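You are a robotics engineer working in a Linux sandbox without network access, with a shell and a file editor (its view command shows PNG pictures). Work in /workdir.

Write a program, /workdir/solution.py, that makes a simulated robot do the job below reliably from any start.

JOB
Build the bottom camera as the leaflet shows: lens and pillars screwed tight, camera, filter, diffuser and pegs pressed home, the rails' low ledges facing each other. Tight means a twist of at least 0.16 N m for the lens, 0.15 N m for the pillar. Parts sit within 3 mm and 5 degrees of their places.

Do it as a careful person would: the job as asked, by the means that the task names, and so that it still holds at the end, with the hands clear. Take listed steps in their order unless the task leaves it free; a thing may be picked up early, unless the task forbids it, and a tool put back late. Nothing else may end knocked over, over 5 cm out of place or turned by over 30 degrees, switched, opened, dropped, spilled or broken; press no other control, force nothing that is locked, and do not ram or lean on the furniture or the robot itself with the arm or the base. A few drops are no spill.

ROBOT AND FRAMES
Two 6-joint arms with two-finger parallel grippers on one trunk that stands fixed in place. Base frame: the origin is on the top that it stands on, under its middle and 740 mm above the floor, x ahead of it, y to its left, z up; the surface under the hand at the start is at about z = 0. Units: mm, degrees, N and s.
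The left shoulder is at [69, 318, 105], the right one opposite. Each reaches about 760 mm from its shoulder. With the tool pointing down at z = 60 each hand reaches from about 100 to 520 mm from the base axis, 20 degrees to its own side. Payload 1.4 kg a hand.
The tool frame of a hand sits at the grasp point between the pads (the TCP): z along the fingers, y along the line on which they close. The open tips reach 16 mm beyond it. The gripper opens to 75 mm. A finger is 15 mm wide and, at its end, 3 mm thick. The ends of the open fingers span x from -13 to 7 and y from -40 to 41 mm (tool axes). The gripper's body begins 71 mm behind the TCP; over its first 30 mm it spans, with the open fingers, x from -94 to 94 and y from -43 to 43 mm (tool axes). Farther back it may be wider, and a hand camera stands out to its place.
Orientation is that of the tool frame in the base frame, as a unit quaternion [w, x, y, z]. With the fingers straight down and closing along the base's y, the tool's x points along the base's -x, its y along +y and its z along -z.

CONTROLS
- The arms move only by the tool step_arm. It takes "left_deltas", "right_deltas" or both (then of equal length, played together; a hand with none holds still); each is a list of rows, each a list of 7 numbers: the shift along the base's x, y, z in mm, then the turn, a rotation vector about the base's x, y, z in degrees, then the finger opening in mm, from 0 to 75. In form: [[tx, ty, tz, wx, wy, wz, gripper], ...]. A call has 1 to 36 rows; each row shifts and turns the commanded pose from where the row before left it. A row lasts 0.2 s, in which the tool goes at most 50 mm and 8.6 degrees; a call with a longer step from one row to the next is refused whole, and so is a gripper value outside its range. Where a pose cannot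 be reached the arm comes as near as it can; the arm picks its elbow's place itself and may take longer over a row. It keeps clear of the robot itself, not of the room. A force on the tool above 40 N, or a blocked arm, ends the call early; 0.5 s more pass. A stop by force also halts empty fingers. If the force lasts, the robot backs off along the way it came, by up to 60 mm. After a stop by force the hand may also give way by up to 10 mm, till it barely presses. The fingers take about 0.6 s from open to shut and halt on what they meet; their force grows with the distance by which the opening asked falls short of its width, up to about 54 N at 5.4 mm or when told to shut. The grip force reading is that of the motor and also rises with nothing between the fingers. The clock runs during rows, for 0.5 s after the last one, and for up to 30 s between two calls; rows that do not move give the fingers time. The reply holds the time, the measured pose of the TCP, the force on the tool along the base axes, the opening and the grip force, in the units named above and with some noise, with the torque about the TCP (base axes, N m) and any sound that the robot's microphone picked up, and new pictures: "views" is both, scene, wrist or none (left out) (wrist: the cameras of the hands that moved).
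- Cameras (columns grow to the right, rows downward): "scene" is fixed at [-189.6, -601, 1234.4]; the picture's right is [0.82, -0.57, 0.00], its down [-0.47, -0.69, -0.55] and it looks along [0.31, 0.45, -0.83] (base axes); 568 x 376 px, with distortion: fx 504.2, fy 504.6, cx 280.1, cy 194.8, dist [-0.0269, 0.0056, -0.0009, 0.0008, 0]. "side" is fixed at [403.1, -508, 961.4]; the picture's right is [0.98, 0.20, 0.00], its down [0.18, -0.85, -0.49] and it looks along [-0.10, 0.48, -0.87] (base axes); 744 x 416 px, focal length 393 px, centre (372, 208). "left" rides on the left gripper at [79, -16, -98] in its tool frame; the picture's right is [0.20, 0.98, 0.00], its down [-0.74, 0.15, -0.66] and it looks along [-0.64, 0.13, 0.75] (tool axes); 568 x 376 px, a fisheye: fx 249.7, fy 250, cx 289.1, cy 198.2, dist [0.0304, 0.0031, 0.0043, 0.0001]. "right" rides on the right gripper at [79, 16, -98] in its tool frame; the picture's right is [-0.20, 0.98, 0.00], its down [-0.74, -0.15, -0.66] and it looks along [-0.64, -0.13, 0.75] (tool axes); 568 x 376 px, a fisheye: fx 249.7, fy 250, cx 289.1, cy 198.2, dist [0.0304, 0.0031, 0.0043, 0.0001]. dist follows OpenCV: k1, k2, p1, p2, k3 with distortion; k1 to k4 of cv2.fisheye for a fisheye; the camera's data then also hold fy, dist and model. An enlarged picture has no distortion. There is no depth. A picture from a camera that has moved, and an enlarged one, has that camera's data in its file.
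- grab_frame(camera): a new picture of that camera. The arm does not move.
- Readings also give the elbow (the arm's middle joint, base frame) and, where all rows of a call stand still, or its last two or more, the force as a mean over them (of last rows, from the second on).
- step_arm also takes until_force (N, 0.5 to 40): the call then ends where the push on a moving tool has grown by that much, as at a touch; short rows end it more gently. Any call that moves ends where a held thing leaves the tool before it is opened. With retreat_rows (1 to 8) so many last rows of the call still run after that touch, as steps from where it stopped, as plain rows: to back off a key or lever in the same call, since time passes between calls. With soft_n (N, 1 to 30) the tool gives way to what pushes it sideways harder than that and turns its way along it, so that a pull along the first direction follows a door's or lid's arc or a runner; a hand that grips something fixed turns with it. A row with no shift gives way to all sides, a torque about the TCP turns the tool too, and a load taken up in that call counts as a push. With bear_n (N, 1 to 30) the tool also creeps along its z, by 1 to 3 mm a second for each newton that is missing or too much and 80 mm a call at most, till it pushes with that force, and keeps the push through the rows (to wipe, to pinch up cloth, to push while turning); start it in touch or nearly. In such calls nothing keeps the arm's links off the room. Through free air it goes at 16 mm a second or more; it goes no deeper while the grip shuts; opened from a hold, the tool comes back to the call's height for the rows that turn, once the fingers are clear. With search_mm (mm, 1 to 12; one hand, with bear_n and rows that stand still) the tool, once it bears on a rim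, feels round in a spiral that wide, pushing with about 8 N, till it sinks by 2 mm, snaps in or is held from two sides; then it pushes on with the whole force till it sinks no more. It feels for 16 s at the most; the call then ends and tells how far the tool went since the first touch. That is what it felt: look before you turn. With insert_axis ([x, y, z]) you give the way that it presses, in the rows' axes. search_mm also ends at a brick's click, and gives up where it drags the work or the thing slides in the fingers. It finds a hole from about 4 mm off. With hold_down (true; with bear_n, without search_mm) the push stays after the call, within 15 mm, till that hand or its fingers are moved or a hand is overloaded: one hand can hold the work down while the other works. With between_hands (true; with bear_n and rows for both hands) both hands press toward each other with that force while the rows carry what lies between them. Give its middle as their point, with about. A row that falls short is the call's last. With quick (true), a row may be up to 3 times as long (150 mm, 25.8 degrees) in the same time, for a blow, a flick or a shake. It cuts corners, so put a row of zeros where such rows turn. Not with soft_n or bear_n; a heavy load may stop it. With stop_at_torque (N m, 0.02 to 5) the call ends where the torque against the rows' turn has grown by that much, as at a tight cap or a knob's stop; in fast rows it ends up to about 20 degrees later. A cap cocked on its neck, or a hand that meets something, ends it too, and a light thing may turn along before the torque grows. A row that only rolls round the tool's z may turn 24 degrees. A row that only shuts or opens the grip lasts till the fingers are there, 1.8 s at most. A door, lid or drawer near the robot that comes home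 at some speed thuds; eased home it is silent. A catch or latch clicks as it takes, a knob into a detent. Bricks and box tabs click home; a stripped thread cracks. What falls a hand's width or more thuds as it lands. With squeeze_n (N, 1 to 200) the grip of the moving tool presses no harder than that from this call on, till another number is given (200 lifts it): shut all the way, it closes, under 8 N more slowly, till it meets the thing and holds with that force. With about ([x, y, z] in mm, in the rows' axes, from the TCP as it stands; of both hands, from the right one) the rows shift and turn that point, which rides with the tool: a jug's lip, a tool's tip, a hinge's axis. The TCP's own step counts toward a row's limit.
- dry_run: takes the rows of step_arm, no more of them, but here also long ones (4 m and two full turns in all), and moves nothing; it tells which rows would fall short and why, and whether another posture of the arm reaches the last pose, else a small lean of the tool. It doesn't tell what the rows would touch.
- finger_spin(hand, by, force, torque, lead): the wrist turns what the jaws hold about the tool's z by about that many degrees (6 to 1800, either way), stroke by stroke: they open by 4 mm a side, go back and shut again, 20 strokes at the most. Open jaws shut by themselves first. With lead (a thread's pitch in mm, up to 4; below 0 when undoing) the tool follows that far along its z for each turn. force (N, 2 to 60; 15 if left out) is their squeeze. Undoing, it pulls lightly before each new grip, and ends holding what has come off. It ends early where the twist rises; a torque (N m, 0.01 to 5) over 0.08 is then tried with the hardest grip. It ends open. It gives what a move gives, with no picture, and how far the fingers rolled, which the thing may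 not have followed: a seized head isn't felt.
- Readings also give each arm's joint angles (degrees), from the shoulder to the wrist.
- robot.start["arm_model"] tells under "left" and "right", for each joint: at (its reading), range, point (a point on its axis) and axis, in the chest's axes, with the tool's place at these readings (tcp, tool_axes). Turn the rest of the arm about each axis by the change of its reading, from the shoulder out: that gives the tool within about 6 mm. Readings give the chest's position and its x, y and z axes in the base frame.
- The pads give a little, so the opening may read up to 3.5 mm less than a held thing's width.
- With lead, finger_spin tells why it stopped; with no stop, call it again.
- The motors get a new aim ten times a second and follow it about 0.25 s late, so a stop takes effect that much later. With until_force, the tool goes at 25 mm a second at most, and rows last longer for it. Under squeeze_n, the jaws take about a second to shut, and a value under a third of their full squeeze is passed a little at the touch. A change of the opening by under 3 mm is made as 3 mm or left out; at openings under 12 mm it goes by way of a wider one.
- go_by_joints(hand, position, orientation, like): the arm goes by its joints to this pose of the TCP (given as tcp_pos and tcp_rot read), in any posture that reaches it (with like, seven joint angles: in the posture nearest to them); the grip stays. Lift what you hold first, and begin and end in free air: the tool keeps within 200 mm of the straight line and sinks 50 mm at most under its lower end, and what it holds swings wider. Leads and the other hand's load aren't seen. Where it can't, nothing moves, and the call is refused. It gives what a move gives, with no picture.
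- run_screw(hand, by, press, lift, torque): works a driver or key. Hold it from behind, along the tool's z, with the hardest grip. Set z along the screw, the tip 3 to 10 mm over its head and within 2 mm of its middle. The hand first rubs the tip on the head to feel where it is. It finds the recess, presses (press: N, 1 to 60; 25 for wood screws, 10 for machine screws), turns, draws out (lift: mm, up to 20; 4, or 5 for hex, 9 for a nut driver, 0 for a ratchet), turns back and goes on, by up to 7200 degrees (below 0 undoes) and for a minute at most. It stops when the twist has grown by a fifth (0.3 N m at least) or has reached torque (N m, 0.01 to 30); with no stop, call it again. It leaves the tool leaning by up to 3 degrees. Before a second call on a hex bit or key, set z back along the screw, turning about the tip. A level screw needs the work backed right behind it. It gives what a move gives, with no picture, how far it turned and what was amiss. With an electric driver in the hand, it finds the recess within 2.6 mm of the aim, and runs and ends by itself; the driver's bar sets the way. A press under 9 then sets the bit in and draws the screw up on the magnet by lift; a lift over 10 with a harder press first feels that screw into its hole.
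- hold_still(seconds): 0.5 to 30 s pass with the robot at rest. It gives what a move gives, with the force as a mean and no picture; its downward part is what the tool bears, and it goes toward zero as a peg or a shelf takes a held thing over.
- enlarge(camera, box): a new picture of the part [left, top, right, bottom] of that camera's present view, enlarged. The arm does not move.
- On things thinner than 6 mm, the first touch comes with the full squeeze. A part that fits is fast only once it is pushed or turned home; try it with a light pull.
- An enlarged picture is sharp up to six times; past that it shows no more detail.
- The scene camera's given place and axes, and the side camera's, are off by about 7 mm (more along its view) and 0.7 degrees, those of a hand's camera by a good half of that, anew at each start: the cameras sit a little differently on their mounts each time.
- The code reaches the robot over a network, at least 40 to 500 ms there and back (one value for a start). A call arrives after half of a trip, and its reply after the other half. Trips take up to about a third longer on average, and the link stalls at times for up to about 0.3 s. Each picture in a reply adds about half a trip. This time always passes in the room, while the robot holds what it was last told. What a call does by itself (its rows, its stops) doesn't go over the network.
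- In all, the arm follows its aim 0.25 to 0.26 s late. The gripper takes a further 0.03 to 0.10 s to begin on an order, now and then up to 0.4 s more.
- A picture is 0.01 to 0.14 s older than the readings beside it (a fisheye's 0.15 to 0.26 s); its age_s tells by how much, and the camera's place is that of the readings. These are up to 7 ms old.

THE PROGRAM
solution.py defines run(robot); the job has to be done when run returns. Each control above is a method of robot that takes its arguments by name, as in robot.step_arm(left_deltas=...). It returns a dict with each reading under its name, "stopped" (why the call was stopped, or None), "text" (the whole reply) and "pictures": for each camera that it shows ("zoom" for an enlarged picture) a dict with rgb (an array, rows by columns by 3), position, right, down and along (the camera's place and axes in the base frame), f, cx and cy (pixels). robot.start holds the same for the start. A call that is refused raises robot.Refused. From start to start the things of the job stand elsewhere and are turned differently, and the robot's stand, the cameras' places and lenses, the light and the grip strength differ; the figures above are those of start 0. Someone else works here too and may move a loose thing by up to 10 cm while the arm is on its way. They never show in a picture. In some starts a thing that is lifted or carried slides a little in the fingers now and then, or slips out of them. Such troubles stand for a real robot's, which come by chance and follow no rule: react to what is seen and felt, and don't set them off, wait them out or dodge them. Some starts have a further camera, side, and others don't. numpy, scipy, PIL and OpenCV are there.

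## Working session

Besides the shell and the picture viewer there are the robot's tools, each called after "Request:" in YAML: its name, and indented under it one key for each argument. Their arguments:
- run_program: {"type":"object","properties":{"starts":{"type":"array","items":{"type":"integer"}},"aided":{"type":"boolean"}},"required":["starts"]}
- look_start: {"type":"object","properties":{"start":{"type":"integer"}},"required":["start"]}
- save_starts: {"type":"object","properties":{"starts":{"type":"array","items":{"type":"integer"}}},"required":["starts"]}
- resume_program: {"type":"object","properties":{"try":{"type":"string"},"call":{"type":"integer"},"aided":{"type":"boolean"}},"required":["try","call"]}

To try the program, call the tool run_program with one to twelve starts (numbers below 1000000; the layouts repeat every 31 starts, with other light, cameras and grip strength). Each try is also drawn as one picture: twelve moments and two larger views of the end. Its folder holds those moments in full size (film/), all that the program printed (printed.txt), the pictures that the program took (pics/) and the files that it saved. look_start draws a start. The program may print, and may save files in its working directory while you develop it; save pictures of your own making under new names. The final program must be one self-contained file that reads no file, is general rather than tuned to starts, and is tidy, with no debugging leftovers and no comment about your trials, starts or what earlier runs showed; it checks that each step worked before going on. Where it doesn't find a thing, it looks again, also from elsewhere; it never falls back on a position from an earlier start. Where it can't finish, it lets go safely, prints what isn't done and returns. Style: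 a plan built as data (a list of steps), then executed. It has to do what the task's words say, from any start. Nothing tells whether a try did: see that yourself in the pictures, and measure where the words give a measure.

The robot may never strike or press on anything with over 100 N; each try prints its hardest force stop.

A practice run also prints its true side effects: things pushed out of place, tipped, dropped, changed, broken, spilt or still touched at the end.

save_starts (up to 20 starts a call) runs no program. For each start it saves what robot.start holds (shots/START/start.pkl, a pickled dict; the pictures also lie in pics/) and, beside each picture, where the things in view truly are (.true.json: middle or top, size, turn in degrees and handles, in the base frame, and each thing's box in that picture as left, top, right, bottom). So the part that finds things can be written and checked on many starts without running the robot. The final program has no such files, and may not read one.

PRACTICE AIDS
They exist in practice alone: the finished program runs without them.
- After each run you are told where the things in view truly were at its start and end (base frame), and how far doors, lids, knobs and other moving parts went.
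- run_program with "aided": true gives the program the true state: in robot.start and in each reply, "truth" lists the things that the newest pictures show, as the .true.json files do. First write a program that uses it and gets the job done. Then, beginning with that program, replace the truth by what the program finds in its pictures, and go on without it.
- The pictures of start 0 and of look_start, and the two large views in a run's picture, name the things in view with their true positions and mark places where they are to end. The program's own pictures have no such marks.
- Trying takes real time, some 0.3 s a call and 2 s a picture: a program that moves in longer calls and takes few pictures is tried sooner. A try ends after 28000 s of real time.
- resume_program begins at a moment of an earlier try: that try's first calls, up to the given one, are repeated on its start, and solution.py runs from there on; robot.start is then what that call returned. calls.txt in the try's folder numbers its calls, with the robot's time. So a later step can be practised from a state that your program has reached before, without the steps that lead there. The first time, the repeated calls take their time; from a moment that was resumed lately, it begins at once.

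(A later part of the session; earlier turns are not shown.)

View /workdir/pics/m.png

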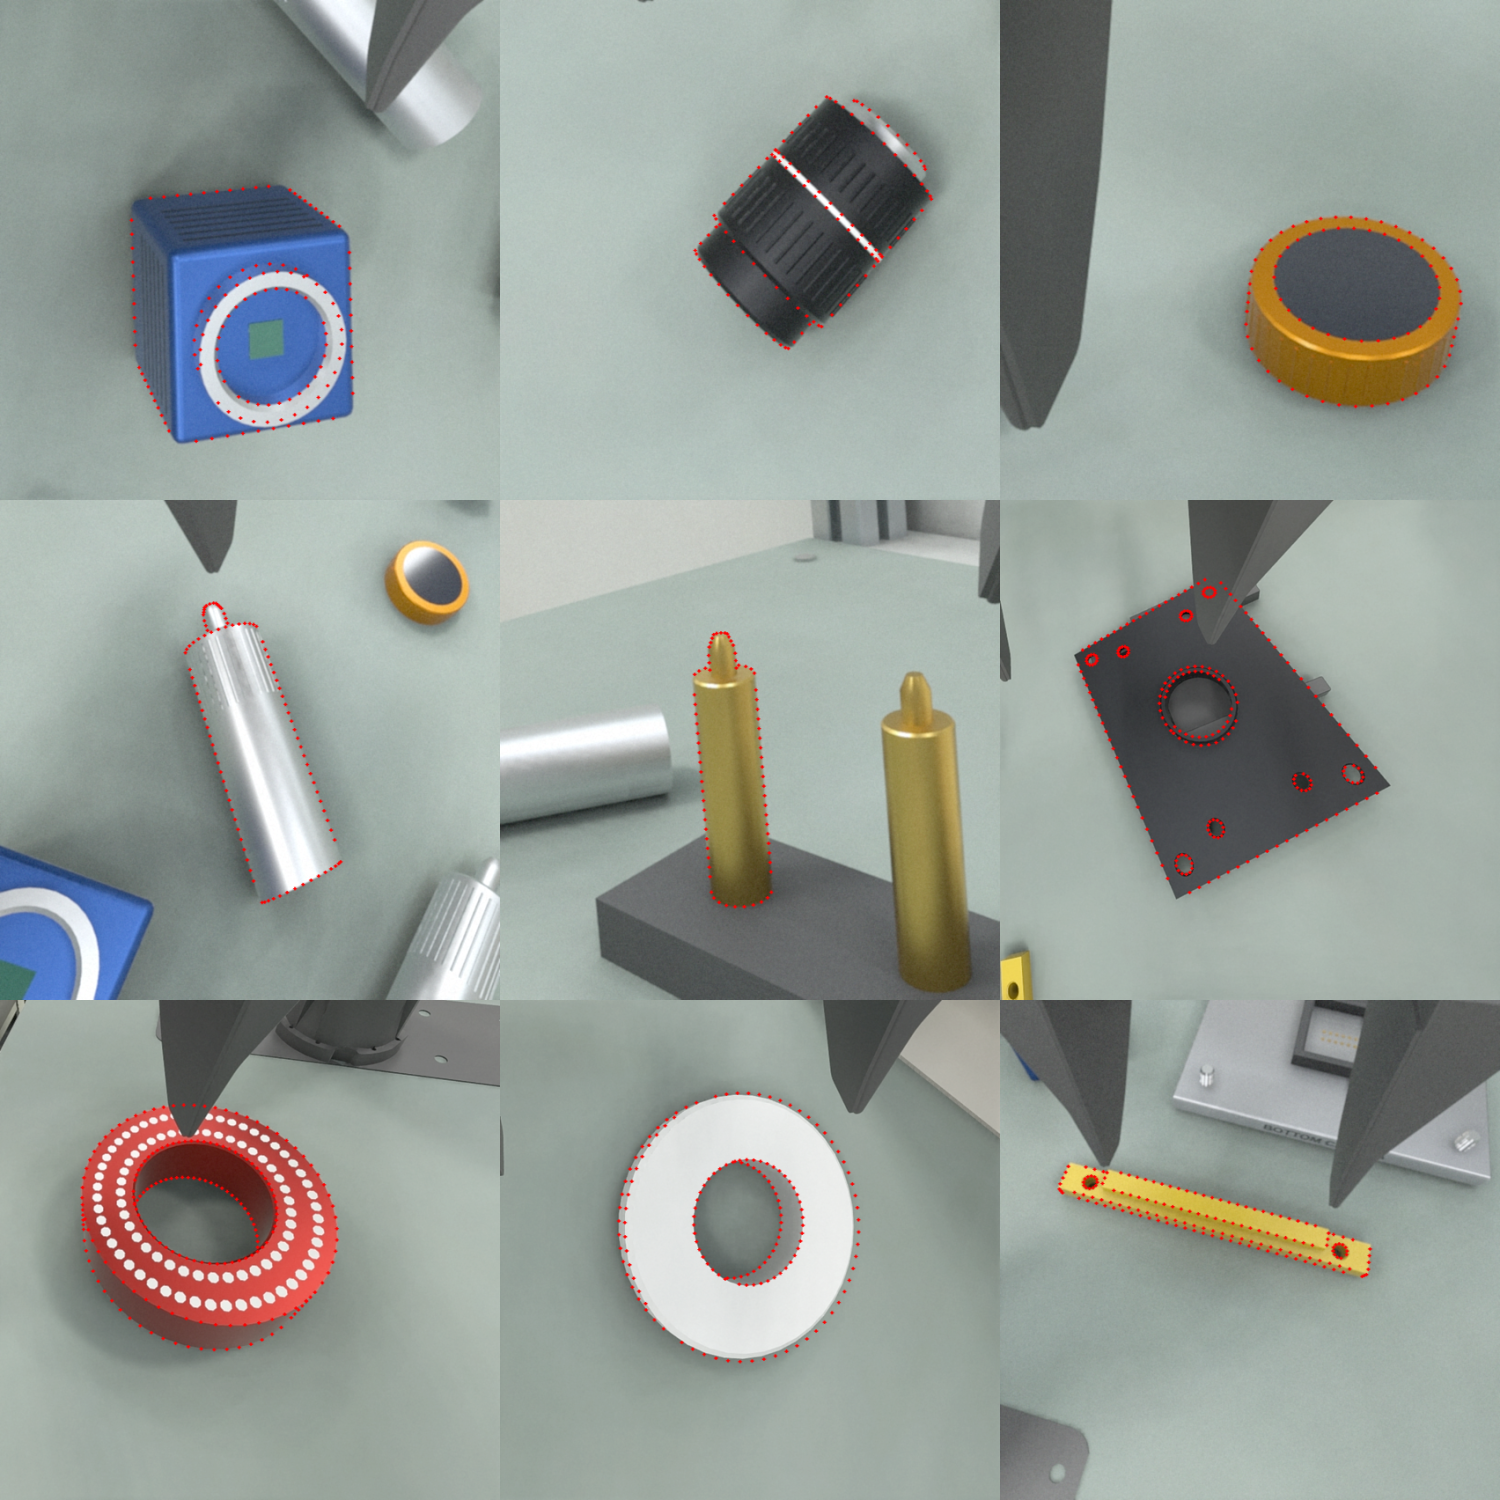

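```bash
cd /workdir; ls; ls dev runs; wc -l dev/*.py; cat dev/ex.py dev/kin.py dev/mv.py
```

```text
dev
lay.py
mont.py
pics
runs
shots
solution.py
start0
dev:
__pycache__
cal2.py
cal3.py
calan.py
ex.py
kin.py
mv.py
shp.py
vis.py

runs:
002_start0
003_start2
003_start6
003_start9
004_start0
005_start0
005_start7
006_start0
   32 dev/cal2.py
   38 dev/cal3.py
   16 dev/calan.py
   35 dev/ex.py
   45 dev/kin.py
   47 dev/mv.py
  113 dev/shp.py
  158 dev/vis.py
  484 total
import numpy as np, cv2, time, pickle, sys, os
from scipy.spatial.transform import Rotation as Rot
np.set_printoptions(precision=2, suppress=True, linewidth=200)
def rv(v): return Rot.from_rotvec(np.asarray(v,float),degrees=True).as_matrix()
def vr(R): return Rot.from_matrix(R).as_rotvec(degrees=True)
def pose(p,R=np.eye(3)):
    T=np.eye(4);T[:3,:3]=R;T[:3,3]=p;return T
def quat(q): return Rot.from_quat([q[1],q[2],q[3],q[0]]).as_matrix()
DOWN=np.diag([-1.,1,-1])
def down(yaw,tilt=0,side=0): return rv([0,0,yaw])@rv([0,-tilt,0])@rv([side,0,0])@DOWN
def tcp(r,h): return pose(r[h+'_tcp_pos'],quat(r[h+'_tcp_rot']))
class Log:
    def __init__(s,robot):
        s.robot=robot; s.rec=[]; s.start=robot.start; s.Refused=robot.Refused; s.last=robot.start
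        s.f=open('log.txt','w')
    def p(s,*a): print(*a,file=s.f,flush=True)
    def __getattr__(s,n):
        def f(**k):
            t0=time.time(); r=getattr(s.robot,n)(**k); s.rec.append((n,k,r,time.time()-t0))
            if 'left_tcp_pos' in r: s.last=r
            return r
        return f
    def save(s): pickle.dump((s.start,s.rec),open('rec.pkl','wb'))
def rows(A,B,g,step=30,ang=7,extra=0):
    d=B[:3,3]-A[:3,3]; w=vr(B[:3,:3]@A[:3,:3].T)
    n=int(max(1,np.ceil(np.linalg.norm(d)/step),np.ceil(np.linalg.norm(w)/ang)))
    return [[*map(float,d/n),*map(float,w/n),float(g)]]*n+[[0,0,0,0,0,0,float(g)]]*extra
def err(A,B): return np.r_[A[:3,3]-B[:3,3],vr(A[:3,:3]@B[:3,:3].T)]
def fk(m,q):
    T=np.eye(4)
    for a,p,ax,x in zip(m['at'],m['point'],m['axis'],q):
        ax=np.array(ax,float)
        if not ax.any(): continue
        R=rv(ax/np.linalg.norm(ax)*(x-a)); T=T@pose(p-R@p,R)
    return T@pose(m['tcp'],np.array(m['tool_axes']).T)
from ex import *
def Rz(a):
    c,s=np.cos(np.radians(a)),np.sin(np.radians(a)); return np.array([[c,-s,0],[s,c,0],[0,0,1.]])
class Kin:
    def __init__(s,m,chest):
        k=[0,1,3,4,5,6]
        s.at=np.array(m['at'])[k]; s.lim=np.array(m['range'])[k]
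        s.P=np.array(m['point'])[k]+chest; A=np.array(m['axis'])[k]; s.A=A/np.linalg.norm(A,axis=1)[:,None]
        u,_,vt=np.linalg.svd(np.array(m['tool_axes']).T)
        s.T0=pose(np.array(m['tcp'])+chest,u@vt)
        t=np.linalg.lstsq(np.c_[s.A[4],-s.A[5]],s.P[5]-s.P[4],rcond=None)[0]
        W=s.P[4]+t[0]*s.A[4]
        s.Wt=s.T0[:3,:3].T@(W-s.T0[:3,3])
        s.base=s.P[0,:2]; s.r0=np.linalg.norm(s.P[1,:2]-s.base); s.z0=s.P[1,2]
        s.L=[np.linalg.norm(s.P[2]-s.P[1]),np.linalg.norm(s.P[3]-s.P[2]),np.linalg.norm(W-s.P[3])]
        s.sign=np.ones(6); s.c0=s.canon(s.T0)
        for j in range(6):
            q=s.at.copy(); q[j]+=1; s.sign[j]=np.sign((s.canon(s.fk(q))-s.c0)[j])
    def frames(s,q):
        T=np.eye(4); out=[]
        for p,a,x in zip(s.P,s.A,q-s.at):
            R=rv(a*x); T=T@pose(p-R@p,R); out.append(T)
        return out
    def fk(s,q): return s.frames(q)[-1]@s.T0
    def jac(s,q):
        F=s.frames(q); p=(F[-1]@s.T0)[:3,3]
        J=np.zeros((6,6))
        for j,T in enumerate(F):
            a=T[:3,:3]@s.A[j]; o=T[:3,:3]@s.P[j]+T[:3,3]
            J[:3,j]=np.cross(a,p-o)*np.pi/180; J[3:,j]=a
        return J
    def canon(s,T):
        R=T[...,:3,:3]; W=T[...,:3,3]+R@s.Wt
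        dx,dy=W[...,0]-s.base[0],W[...,1]-s.base[1]; psi=np.arctan2(dy,dx); c,n=np.cos(psi)[...,None],np.sin(psi)[...,None]
        Rr,Rt,Rv=c*R[...,0,:]+n*R[...,1,:],-n*R[...,0,:]+c*R[...,1,:],R[...,2,:]
        sig=np.arcsin(np.clip(Rt[...,2],-1,1)); tau=np.arctan2(Rr[...,2],-Rv[...,2]); rho=np.arctan2(Rt[...,0],Rt[...,1])
        r=np.hypot(dx,dy)-s.L[2]*np.sin(tau)-s.r0; z=W[...,2]+s.L[2]*np.cos(tau)-s.z0
        d=np.hypot(r,z); e=np.arctan2(z,r)
        with np.errstate(invalid='ignore'):
            a=e+np.arccos((s.L[0]**2+d*d-s.L[1]**2)/(2*s.L[0]*d)); b=e-np.arccos((s.L[1]**2+d*d-s.L[0]**2)/(2*s.L[1]*d))
        return np.degrees(np.stack([psi,a,b-a,tau-b,sig,rho],-1))
    def ik(s,T): return s.at+s.sign*(s.canon(T)-s.c0)
    def margin(s,T):
        q=s.ik(T); return np.nan_to_num(np.minimum(q-s.lim[:,0],s.lim[:,1]-q).min(-1),nan=-99)
def Q(r,h): return np.array(r[h+'_joint angles'])[[0,1,3,4,5,6]]
from kin import *
CAM={}
class Arm:
    def __init__(s,R,h):
        s.R=R;s.h=h;s.K=Kin(R.start['arm_model'][h],np.array([0,0,105.]));s.C=tcp(R.start,h);s.g=75
        p=R.start['pictures'][h]; s.cam=np.linalg.inv(s.C)@pose(p['position'],np.array([p['right'],p['down'],p['along']]).T)
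    @property
    def M(s): return tcp(s.R.last,s.h)
    @property
    def q(s): return Q(s.R.last,s.h)
    def path(s,Ts,g=None,extra=0,**k):
        if g is not None: s.g=g
        rr=[]
        for T in Ts:
            assert s.K.margin(T)>0.2,(T,s.K.ik(T))
            rr+=rows(s.C,T,s.g,45,8.4); s.C=T
        rr+=[[0,0,0,0,0,0,s.g]]*extra
        for i in range(0,len(rr),36):
            r=s.R.step_arm(**{s.h+'_deltas':rr[i:i+36]},**k)
            if r['stopped']:
                s.R.p('STOP',r['stopped']); s.C=s.M; break
        return r
    def jmove(s,T,**k):
        a,b=s.K.ik(s.C),s.K.ik(T); A=s.C
        n=1
        while True:
            Ts=[s.K.fk(a+(b-a)*i/n) for i in range(1,n)]+[T]
            e=np.array([err(x,y) for x,y in zip(Ts,[A]+Ts)])
            if np.linalg.norm(e[:,:3],axis=1).max()<44 and np.linalg.norm(e[:,3:],axis=1).max()<8.3: break
            n+=1
        return s.path(Ts,**k)
    def lmove(s,T,step=30,**k):
        e=err(T,s.C); n=int(max(1,np.ceil(np.linalg.norm(e[:3])/step),np.ceil(np.linalg.norm(e[3:])/8)))
        return s.path([pose(s.C[:3,3]+e[:3]*i/n,rv(e[3:]*i/n)@s.C[:3,:3]) for i in range(1,n+1)],**k)
    def fish(s,X,T=None):
        p=s.R.start['pictures'][s.h]; T=(s.M if T is None else T)@s.cam
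        d=(np.atleast_2d(X)-T[:3,3])@T[:3,:3]; r=np.hypot(d[:,0],d[:,1]); th=np.arctan2(r,d[:,2])
        td=th*(1+sum(k*th**(2*i+2) for i,k in enumerate(p['dist'])))
        return np.c_[p['cx']+p['f']*td*d[:,0]/r,p['cy']+p['fy']*td*d[:,1]/r]
    def zoom(s,X,rad):
        u,v=s.fish(X)[0]; w=max(20,250*rad/np.linalg.norm(np.array(X)-(s.M@s.cam)[:3,3]))
        return s.R.enlarge(camera=s.h,box=[float(max(0,u-w)),float(max(0,v-w)),float(min(568,u+w)),float(min(376,v+w))])
def fixzoom(R,cam,X,k):
    p=R.start['pictures'][cam];H,W=p['rgb'].shape[:2]
    d=np.array(X,float)-p['position']; u,v=p['cx']+p['f']*(d@p['right'])/(d@p['along']), p['cy']+p['f']*(d@p['down'])/(d@p['along'])
    u=min(max(u,W/2/k),W-W/2/k); v=min(max(v,H/2/k),H-H/2/k)
    return R.enlarge(camera=cam,box=[u-W/2/k,v-H/2/k,u+W/2/k,v+H/2/k])
```

```bash
cd /workdir; cat dev/vis.py dev/shp.py
```

```text
from mv import *
from scipy.optimize import least_squares
inv=np.linalg.inv
def xf(T,X): return X@T[:3,:3].T+T[:3,3]
class View:
    def __init__(s,p):
        s.p=p; s.rgb=p['rgb']; s.T=pose(p['position'],np.array([p['right'],p['down'],p['along']]).T)
        u,_,vt=np.linalg.svd(s.T[:3,:3]); s.T[:3,:3]=u@vt
        s.f=np.array([p['f'],p.get('fy',p['f'])]); s.c=np.array([p['cx'],p['cy']]); s.model=p.get('model'); s.k=p.get('dist')
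        s.H,s.W=s.rgb.shape[:2]; s._im=None
    @property
    def im(s):
        if s._im is None: s._im=cv2.GaussianBlur(s.rgb.astype(np.float32),(0,0),0.7)
        return s._im
    def px(s,X):
        if s.model=='fisheye':
            r=np.hypot(X[...,0],X[...,1])+1e-9; th=np.arctan2(r,X[...,2]); t=th*th;k=s.k
            return X[...,:2]*(th*(1+t*(k[0]+t*(k[1]+t*(k[2]+t*k[3]))))/r)[...,None]*s.f+s.c
        x=X[...,:2]/np.maximum(X[...,2:],1e-3)
        if s.model=='radial':
            k=s.k; r2=(x*x).sum(-1,keepdims=True); a,b=x[...,:1],x[...,1:]
            x=x*(1+r2*(k[0]+r2*(k[1]+r2*k[4])))+np.concatenate([2*k[2]*a*b+k[3]*(r2+2*a*a),k[2]*(r2+2*b*b)+2*k[3]*a*b],-1)
        return x*s.f+s.c
PIX0=0.0
class Shape:
    def __init__(s): s.solids=[]; s.P=[]; s.D=[]; s.cyls=[]; s.tag=[]; s.cur=0
    def line(s,a,b,n):
        a,b=np.array(a,float),np.array(b,float); t=((np.arange(n)+.5)/n*.9+.05)[:,None]
        s.P.append(a+(b-a)*t); s.D.append(np.tile((b-a)/np.linalg.norm(b-a),(n,1))); s.tag+=[s.cur]*n
    def circle(s,x,y,z,r,n=32):
        a=(np.arange(n)+.5)*2*np.pi/n; c,sn=np.cos(a),np.sin(a)
        s.P.append(np.c_[x+r*c,y+r*sn,z+0*a]); s.D.append(np.c_[-sn,c,0*a]); s.tag+=[s.cur]*n
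    def rect(s,x0,x1,y0,y1,z,nx,ny):
        for y in(y0,y1): s.line((x0,y,z),(x1,y,z),nx)
        for x in(x0,x1): s.line((x,y0,z),(x,y1,z),ny)
    def box(s,lo,hi,nx=0,ny=0,nz=0,bottom=True):
        s.solids.append(('box',np.array(lo,float),np.array(hi,float)))
        if nx:
            s.rect(lo[0],hi[0],lo[1],hi[1],hi[2],nx,ny)
            if bottom: s.rect(lo[0],hi[0],lo[1],hi[1],lo[2],nx,ny)
        if nz:
            for x in(lo[0],hi[0]):
                for y in(lo[1],hi[1]): s.line((x,y,lo[2]),(x,y,hi[2]),nz)
    def cyl(s,x,y,r,z0,z1,n=0,nz=0,ri=0,bottom=True,top=True):
        s.solids.append(('cyl',x,y,r,z0,z1,ri))
        for z,use in((z0,bottom),(z1,top)):
            if n and use:
                s.circle(x,y,z,r,n)
                if ri: s.circle(x,y,z,ri,n)
        if nz: s.cyls.append((x,y,r,z0,z1,nz,s.cur))
    def edges(s,eye):
        P,D,G=list(s.P),list(s.D),list(s.tag)
        for x,y,r,z0,z1,n,tag in s.cyls:
            v=eye[:2]-(x,y); d=max(np.linalg.norm(v),r*1.001); a0=np.arctan2(v[1],v[0]); da=np.arccos(r/d)
            z=z0+(z1-z0)*((np.arange(n)+.5)/n*.9+.05)
            for a in(a0-da,a0+da):
                P.append(np.c_[x+r*np.cos(a)+0*z,y+r*np.sin(a)+0*z,z]); D.append(np.tile([0,0,1.],(n,1))); G+=[tag]*n
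        return np.vstack(P),np.vstack(D),np.array(G)
    def hidden(s,eye,P,shrink=.15):
        d=P-eye; d=np.where(np.abs(d)<1e-9,1e-9,d); out=np.zeros(len(P),bool)
        for o in s.solids:
            if o[0]=='box':
                a,b=(o[1]+shrink-eye)/d,(o[2]-shrink-eye)/d
                t0,t1=np.minimum(a,b).max(1),np.maximum(a,b).min(1)
                out|=np.maximum(t0,0)<np.minimum(t1,1)
            else:
                _,x,y,r,z0,z1,ri=o; e=eye[:2]-(x,y); A=(d[:,:2]**2).sum(1); B=d[:,:2]@e
                a,b=(z0+shrink-eye[2])/d[:,2],(z1-shrink-eye[2])/d[:,2]
                q=np.sqrt(np.maximum(B*B-A*(e@e-(r-shrink)**2),0))
                t0=np.maximum(np.maximum(np.minimum(a,b),(-B-q)/A),0); t1=np.minimum(np.minimum(np.maximum(a,b),(-B+q)/A),1)
                hit=t0<t1
                if ri:
                    q=np.sqrt(np.maximum(B*B-A*(e@e-(ri+shrink)**2),0)); hit&=(t0<(-B-q)/A)|(t1>(-B+q)/A)
                out|=hit
        return out
def profiles(v,uv,n,L):
    o=np.arange(-L-1,L+2,dtype=np.float32); t=np.c_[-n[:,1],n[:,0]]; acc=0
    for k in(-1.5,0,1.5):
        m=((uv+k*t)[:,None,:]+o[None,:,None]*n[:,None,:]-PIX0).astype(np.float32)
        acc=acc+cv2.remap(v.im,m[...,0],m[...,1],cv2.INTER_LINEAR,borderMode=cv2.BORDER_REPLICATE)
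    g=(acc[:,2:]-acc[:,:-2])/6; l=g.mean(-1,keepdims=True)
    return np.sqrt(l[...,0]**2+3*((g-l)**2).sum(-1))
def peaks(G,L,K=3,thr=1.5):
    c=G[:,1:-1]; pk=(c>=G[:,:-2])&(c>G[:,2:])&(c>thr)
    off=np.arange(-L+1,L)+.5*(G[:,:-2]-G[:,2:])/np.minimum(G[:,:-2]-2*c+G[:,2:],-1e-6)
    sc=np.where(pk,c,0); i=np.argsort(-sc,1)[:,:K]; r=np.arange(len(G))[:,None]
    return np.where(sc[r,i]>0,off[r,i],1e3),sc[r,i]
def step(T,d): return T@pose(d[:3],rv(d[3:]))
def observe(v,sh,T,L,mask=None):
    eye=inv(T)[:3,3]; P,D,tag=sh.edges(eye); X=xf(T,P); uv=v.px(X); t=v.px(X+.1*D@T[:3,:3].T)-uv
    tl=np.linalg.norm(t,axis=1); n=np.c_[t[:,1],-t[:,0]]/(tl[:,None]+1e-12)
    ok=~sh.hidden(eye,P)&(X[:,2]>15)&(uv[:,0]>3)&(uv[:,0]<v.W-4)&(uv[:,1]>3)&(uv[:,1]<v.H-4)
    if mask is not None: ok&=~mask(X)
    i=np.flatnonzero(ok)
    if len(i)<5: return None
    G=profiles(v,uv[i],n[i],L)
    return i,P[i],uv[i],n[i],G
def jac(v,T,P,uv,n):
    return np.stack([((v.px(xf(step(T,e*.01),P))-uv)*n).sum(1)/.01 for e in np.eye(6)],1)
def refine(v,sh,T,sig,Ls=(12,6,3,3),mask=None,rng=np.random.default_rng(0)):
    T0=T; W0=np.diag(1/np.array(sig,float)**2)
    for L in Ls:
        o=observe(v,sh,T,L,mask)
        if o is None: return T,0,None
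        i,P,uv,n,G=o; off,sc=peaks(G,L); J=jac(v,T,P,uv,n)
        E=inv(T0)@T; d0=np.r_[E[:3,3],vr(E[:3,:3])]; d=np.zeros(6)
        for c in np.geomspace(L,max(1,L/4),5):
            r=off-(J@d)[:,None]; w=np.minimum(sc/6,1)/(1+(r/c*2)**2)**2; k=w.argmax(1); a=np.arange(len(k)); w=w[a,k]/c**2*2; y=off[a,k]
            H=J.T@(J*w[:,None]); d=np.linalg.solve(H+W0,J.T@(w*y)-W0@d0)
        T=step(T,d)
    r=y-J@d
    return T,float(np.mean(np.abs(r)<.8)),(i,uv+n*y[:,None],n,np.abs(r)<1,H)
def search(v,sh,T,sig,K=6000,mask=None,rng=np.random.default_rng(0),blur=3,top=6):
    eye=inv(T)[:3,3]; P,D,_=sh.edges(eye); ok=~sh.hidden(eye,P); P,D=P[ok],D[ok]
    k=max(1,len(P)//120); P,D=P[::k],D[::k]
    gx,gy=cv2.Sobel(v.im,-1,1,0)/8,cv2.Sobel(v.im,-1,0,1)/8; maps=[]
    for a in np.arange(8)*np.pi/8:
        g=gx*np.cos(a)+gy*np.sin(a); g2=-gx*np.sin(a)+gy*np.cos(a)
        f=lambda g:np.sqrt(g.mean(-1)**2+3*((g-g.mean(-1,keepdims=True))**2).sum(-1))
        m=np.clip((f(g)-f(g2)-1)/4,0,1).astype(np.float32); m=cv2.GaussianBlur(cv2.dilate(m,np.ones((3,3))),(0,0),blur); m[[0,-1]]=0; m[:,[0,-1]]=0; maps.append(m)
    maps=np.array(maps); c=np.zeros((1,6)); sig=np.array(sig,float)
    for sc in(1,.35,.15):
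        d=c[rng.integers(len(c),size=K)]+rng.normal(size=(K,6))*sig*sc; d[:len(c)]=c
        R=T[:3,:3]@Rot.from_rotvec(d[:,3:],degrees=True).as_matrix(); X=P@R.transpose(0,2,1)+xf(T,d[:,:3])[:,None]
        uv=v.px(X); t=v.px(X+.1*D@R.transpose(0,2,1))-uv; b=np.round((np.arctan2(t[...,1],t[...,0])+np.pi/2)/np.pi*8).astype(int)%8
        s=maps[b,np.clip(uv[...,1].round(),0,v.H-1).astype(int),np.clip(uv[...,0].round(),0,v.W-1).astype(int)].mean(1)
        c=d[np.argsort(-s)[:40]]; K=2000
    return [step(T,x) for x in c[:top]]
def draw(v,sh,T,im=None,col=(0,0,255),k=1):
    if im is None: im=cv2.resize(np.ascontiguousarray(v.rgb[:,:,::-1]),None,fx=k,fy=k,interpolation=cv2.INTER_CUBIC)
    eye=inv(T)[:3,3]; P,D,_=sh.edges(eye); P=P[~sh.hidden(eye,P)]; X=xf(T,P)
    for u in v.px(X[X[:,2]>10]):
        if np.abs(u).max()<5000: cv2.circle(im,tuple((((u-PIX0+.5)*k-.5)*16).astype(int)),12,col,-1,cv2.LINE_AA,4)
    return im
def shapefit(make,p0,obs,free,Ls=(6,4,3,3),sig=[50,50,50,20,20,20]):
    """obs: list of [view,T]; alternates pose refinement and joint Gauss-Newton on shape parameters"""
    p=dict(p0)
    for L in Ls:
        for it in range(2):
            sh=make(**p); A=np.eye(len(free))*1e-1; b=np.zeros(len(free))
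            for o in obs:
                v,T=o[:2]; T,q,info=refine(v,sh,T,sig,(L,)); o[1]=T
                if info is None: continue
                i,y,n,inl,_=info; eye=inv(T)[:3,3]; P=sh.edges(eye)[0][i]; uv=v.px(xf(T,P)); r=((y-uv)*n).sum(1)
                w=1/(1+(r/(L/3))**2)**2; J=jac(v,T,P,uv,n)
                Jp=np.stack([((v.px(xf(T,make(**{**p,k:p[k]+.01}).edges(eye)[0][i]))-uv)*n).sum(1)/.01 for k in free],1)
                Hi=inv(J.T@(J*w[:,None])+np.eye(6)*1e-4); Jr=Jp-J@(Hi@(J.T@(Jp*w[:,None])))
                A+=Jr.T@(Jr*w[:,None]); b+=Jr.T@(w*r)
            for k,d in zip(free,np.linalg.solve(A,b)): p[k]+=d
    return p,np.sqrt(np.diag(inv(A)))*.5
def base_shape(h=12,sx=72,sy=54,sr=4,sh=26,o=28.5,i=22.5,oh=20,L=88,W=70):
    s=Shape(); s.box((-L,-W,0),(L,W,h),24,20,0)
    for a in(-1,1):
        for b in(-1,1): s.cyl(a*sx,b*sy,sr,h,sh,10,3,bottom=False)
        s.box((min(a*i,a*o),-o,h),(max(a*i,a*o),o,oh)); s.box((-o,min(a*i,a*o),h),(o,max(a*i,a*o),oh))
    for r in(o,i):
        for z in(h,oh): s.rect(-r,r,-r,r,z,8,8)
    return s
from vis import *
EX,EY,EZ=np.eye(3)
class Shape:
    def __init__(s): s.solids=[]; s.E=[]; s.cones=[]
    def add(s,P,D,A,B,rho=0,wa=99,wb=99,crease=True):
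        n=len(P); f=lambda v:np.broadcast_to(np.array(v,float),(n,3))
        s.E.append(np.c_[P,f(D),f(A),f(B),np.tile([rho,wa,wb,crease],(n,1))])
    def line(s,a,b,n,A,B,**k):
        a,b=np.array(a,float),np.array(b,float); t=((np.arange(n)+.5)/n*.92+.04)[:,None]
        s.add(a+(b-a)*t,(b-a)/np.linalg.norm(b-a),A,B,**k)
    def rim(s,x,y,z,r,n,A,B,rho=0,**k):
        a=(np.arange(n)+.5)*2*np.pi/n; u=np.c_[np.cos(a),np.sin(a),0*a]; A,B=u*A[0]+EZ*A[1],u*B[0]+EZ*B[1]
        s.add([x,y,z]+r*u-rho*(A+B),np.cross(EZ,u),A,B,rho,**k)
    def box(s,lo,hi,n=(0,0,0),rho=0,crease=True,bottom=True):
        lo,hi=np.array(lo,float),np.array(hi,float); s.solids.append(('box',lo+.4*rho,hi-.4*rho)); c,h=(lo+hi)/2,(hi-lo)/2; I=np.eye(3)
        for i in range(3):
            j,k=(i+1)%3,(i+2)%3
            for a in(-1,1):
                for b in(-1,1):
                    m=c+I[j]*a*(h[j]-rho)+I[k]*b*(h[k]-rho)
                    if n[i] and(bottom or i==2 or m[2]>c[2]): s.line(m-I[i]*(h[i]-rho),m+I[i]*(h[i]-rho),n[i],I[j]*a,I[k]*b,rho=rho,wa=2*h[k],wb=2*h[j],crease=crease)
    def cyl(s,x,y,r,z0,z1,n=0,nz=0,ri=0,rho=0,top=True,bottom=True,crease=True,r1=None):
        r1=r if r1 is None else r1
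        s.solids.append(('cyl',x,y,min(r,r1)-.3*rho,z0+.3*rho,z1-.3*rho,ri))
        for z,up,use,rr in((z0,-1,bottom,r),(z1,1,top,r1)):
            if n and use:
                s.rim(x,y,z,rr,n,(1,0),(0,up),rho,wa=z1-z0,wb=rr-ri,crease=crease)
                if ri: s.rim(x,y,z,ri,n,(-1,0),(0,up),0,wa=z1-z0,wb=rr-ri)
        if nz: s.cones.append((x,y,r,r1,z0+rho,z1-rho,nz))
    def edges(s,eye,f=600):
        E=np.vstack(s.E); P,D,A,B=E[:,:3].copy(),E[:,3:6],E[:,6:9],E[:,9:12]; rho,wa,wb,cr=E[:,12:].T
        v=eye-P; d=np.linalg.norm(v,axis=1); v=v/d[:,None]; a,b=(A*v).sum(1),(B*v).sum(1)
        sil=a*b<0; o=np.cross(v,D); o/=np.linalg.norm(o,axis=1)[:,None]+1e-9; o*=np.sign((o*(A+B)).sum(1))[:,None]
        P+=rho[:,None]*np.where(sil[:,None],o,(A+B)*.707)
        ok=sil|((cr>0)&(np.minimum(a*wa,b*wb)*f/d>3)); P,D,ok=[P],[D],[ok]
        for x,y,r0,r1,z0,z1,n in s.cones:
            e=eye[:2]-(x,y); k=(r1-r0)/(z1-z0); c=(r0+(eye[2]-z0)*k)/np.linalg.norm(e); z=z0+(z1-z0)*((np.arange(n)+.5)/n*.9+.05); r=r0+k*(z-z0)
            for sg in(-1,1):
                t=np.arctan2(e[1],e[0])+sg*np.arccos(np.clip(c,-1,1)); u=np.array([np.cos(t),np.sin(t),0])
                P.append([x,y,0]+r[:,None]*u+z[:,None]*EZ); D.append(np.tile(EZ+k*u,(n,1))); ok.append(np.full(n,abs(c)<1))
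        return np.vstack(P),np.vstack(D),np.concatenate(ok)
    hidden=Shape.hidden
def base(h=12,sx=72,sy=54,sr=4,sh=26,o=28.2,i=22.7,oh=22,rho=1,L=88,W=70):
    s=Shape(); s.box((-L,-W,0),(L,W,h),(24,20,0),rho,False)
    for a in(-1,1):
        for b in(-1,1): s.cyl(a*sx,b*sy,sr,h,sh-2,0,4); s.cyl(a*sx,b*sy,sr,sh-2,sh,8,0,r1=sr-1.2,bottom=False)
        s.box((min(a*i,a*o),-o,h),(max(a*i,a*o),o,oh)); s.box((-o,min(a*i,a*o),h),(o,max(a*i,a*o),oh))
        for u,w in((EX,EY),(EY,EX)):
            for r,sg in((o,1),(i,-1)):
                for z in(h,oh): s.line(u*a*r-w*r+z*EZ,u*a*r+w*r+z*EZ,8,u*a*sg,EZ,wa=oh-h if z==oh else 99,wb=o-i if z==oh else 99)
    return s
def camera(w=22,h=40,rho=2,ro=16,ri=12.9,top=45):
    s=Shape(); s.box((-w,-w,0),(w,w,h),(10,10,10),rho,False); s.cyl(0,0,ro,h,top,32,0,ri,bottom=False); s.rim(0,0,h,ro,32,(1,0),(0,1)); return s
def lens(rt=12.4,zt=4,r=17,zb=40,rf=15,top=48,w0=20,w1=21.5,rg=13):
    s=Shape(); s.cyl(0,0,rt,0,zt,24,0,top=False); s.cyl(0,0,r,zt,zb,32,12); s.cyl(0,0,rf,zb,top,32,3,bottom=False)
    for z in(w0,w1): s.rim(0,0,z,r,32,(1,0),(1,0))
    s.rim(0,0,top,rg,24,(0,1),(0,1)); return s
def filt(r=19,h=12,rg=15,rho=.8):
    s=Shape(); s.cyl(0,0,r,0,h,40,4,rho=rho,crease=False); s.rim(0,0,h,rg,32,(0,1),(0,1)); return s
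def pillar(r=13,h=80,rp=3.5,zp=89,rt=2,top=93,rho=.7,rh=4):
    s=Shape(); s.cyl(0,0,r,0,h,32,24,rho=rho); s.cyl(0,0,rp,h,zp,0,5); s.cyl(0,0,rp,zp,top,10,3,r1=rt,bottom=False); s.rim(0,0,0,rh,12,(0,-1),(0,-1)); return s
def peg(r=7,z0=8,h=58,rp=3,zp=63,rt=1.7,top=67,rho=.6):
    s=Shape(); s.cyl(0,0,r,z0,h,20,20,rho=rho,crease=False); s.cyl(0,0,rp,h,zp,0,3); s.cyl(0,0,rp,zp,top,10,3,r1=rt,bottom=False,crease=False); return s
def plate(L=84,W=66,t=8,ro=25,ri=22,top=16,cx=72,cy=54,cr=5,px=66,py=30,pr=4.5):
    s=Shape(); s.box((-L,-W,0),(L,W,t),(24,20,0)); s.cyl(0,0,ro,t,top,32,0,ri,bottom=False); s.rim(0,0,t,ro,32,(1,0),(0,1))
    for a in(-1,1):
        for b in(-1,1): s.rim(a*cx,b*cy,t,cr,12,(-1,0),(0,1)); s.rim(a*px,b*py,t,pr,12,(-1,0),(0,1))
    return s
def ring(r=46,ri=26,h=28):
    s=Shape(); s.cyl(0,0,r,0,h,64,6,ri); return s
def diffuser(r=46,ri=21,z=10,h=16,rs=25.5):
    s=Shape(); s.cyl(0,0,r,z,h,64,0); s.solids.pop(); s.solids.append(('cyl',0,0,r,z,h,ri)); s.cyl(0,0,rs,0,z,0,0,ri); s.rim(0,0,h,ri,48,(-1,0),(0,1)); s.rim(0,0,0,ri,48,(-1,0),(0,-1)); s.rim(0,0,0,rs,48,(1,0),(0,-1)); return s
def rail(L=78,w=7,h=10,l=58,y0=-1,y1=7,top=16,hx=66,hr=3.5):
    s=Shape(); s.box((-L,-w,0),(L,w,h),(30,4,3)); s.box((-l,y0,h),(l,y1,top),(24,3,0),bottom=False)
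    for a in(-1,1): s.rim(a*hx,0,h,hr,12,(-1,0),(0,1))
    return s
MAKE={'camera base':base,'camera':camera,'lens':lens,'lens filter':filt,'pillar':pillar,'brass peg':peg,'carrier plate':plate,'ring light':ring,'diffuser ring':diffuser,'board rail':rail}
def truepose(t):
    R=Rz(t['yaw'])@rv([0,90 if t['tilt']>45 else 0,0]); return pose(np.array(t['centre'])-R[:,2]*t['size'][2]/2,R)
def observe(v,sh,T,L,mask=None):
    eye=inv(T)[:3,3]; P,D,ok=sh.edges(eye,v.f[0]); X=xf(T,P); uv=v.px(X); t=v.px(X+.1*D@T[:3,:3].T)-uv
    tl=np.linalg.norm(t,axis=1); n=np.c_[t[:,1],-t[:,0]]/(tl[:,None]+1e-12)
    ok=ok&~sh.hidden(eye,P)&(X[:,2]>15)&(uv[:,0]>3)&(uv[:,0]<v.W-4)&(uv[:,1]>3)&(uv[:,1]<v.H-4)
    if mask is not None: ok&=~mask(X)
    i=np.flatnonzero(ok)
    if len(i)<5: return None
    return i,P[i],uv[i],n[i],profiles(v,uv[i],n[i],L)
import vis; vis.observe=observe
def draw(v,sh,T,im=None,col=(0,0,255),gam=1):
    if im is None: im=(255*(v.rgb[:,:,::-1]/255.)**gam).astype(np.uint8).copy()
    o=observe(v,sh,T,2)
    for u in (o[2] if o else []): cv2.circle(im,tuple((u*16).astype(int)),22,col,-1,cv2.LINE_AA,4)
    return im
def vec(E): return np.r_[E[:3,3],vr(E[:3,:3])]
def skew(p): return np.array([[0,-p[2],p[1]],[p[2],0,-p[0]],[-p[1],p[0],0]])
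def Ad(T):
    R=T[:3,:3]; return np.block([[R,skew(T[:3,3])@R*np.pi/180],[np.zeros((3,3)),R]])
def search(v,sh,T,sig,K=3000,rng=np.random.default_rng(0),top=4,scale=None):
    eye=inv(T)[:3,3]; P,D,ok=sh.edges(eye,v.f[0]); ok&=~sh.hidden(eye,P); P,D=P[ok],D[ok]
    k=max(1,len(P)//80); P,D=P[::k],D[::k]
    sc=scale or min(1,1.0/(v.f[0]/np.linalg.norm(eye))); im=cv2.resize(v.im,None,fx=sc,fy=sc,interpolation=cv2.INTER_AREA)
    gx,gy=cv2.Sobel(im,-1,1,0)/8,cv2.Sobel(im,-1,0,1)/8; f=lambda g:np.sqrt(g.mean(-1)**2+3*((g-g.mean(-1,keepdims=True))**2).sum(-1))
    G=[f(gx*np.cos(a)+gy*np.sin(a)) for a in np.arange(8)*np.pi/8]; maps=[]
    for a in range(8):
        m=np.clip((G[a]-G[a-4]-1)/6,0,1).astype(np.float32); m=cv2.GaussianBlur(cv2.dilate(m,np.ones((3,3))),(0,0),1.5); m[[0,-1]]=0; m[:,[0,-1]]=0; maps.append(m)
    maps=np.array(maps); c=np.zeros((1,6)); sig=np.array(sig,float); H,W=im.shape[:2]
    for s_ in(1,.35,.15):
        d=c[rng.integers(len(c),size=K)]+rng.normal(size=(K,6))*sig*s_; d[:len(c)]=c
        R=T[:3,:3]@Rot.from_rotvec(d[:,3:],degrees=True).as_matrix(); X=P@R.transpose(0,2,1)+xf(T,d[:,:3])[:,None]
        uv=v.px(X); t=v.px(X+.1*D@R.transpose(0,2,1))-uv; b=np.round((np.arctan2(t[...,1],t[...,0])+np.pi/2)/np.pi*8).astype(int)%8; uv=(uv+.5)*sc-.5
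        s=maps[b,np.clip(uv[...,1].round(),0,H-1).astype(int),np.clip(uv[...,0].round(),0,W-1).astype(int)].mean(1)
        c=d[np.argsort(-s)[:30]]; K=1000
    return [step(T,x) for x in c[:top]]
```

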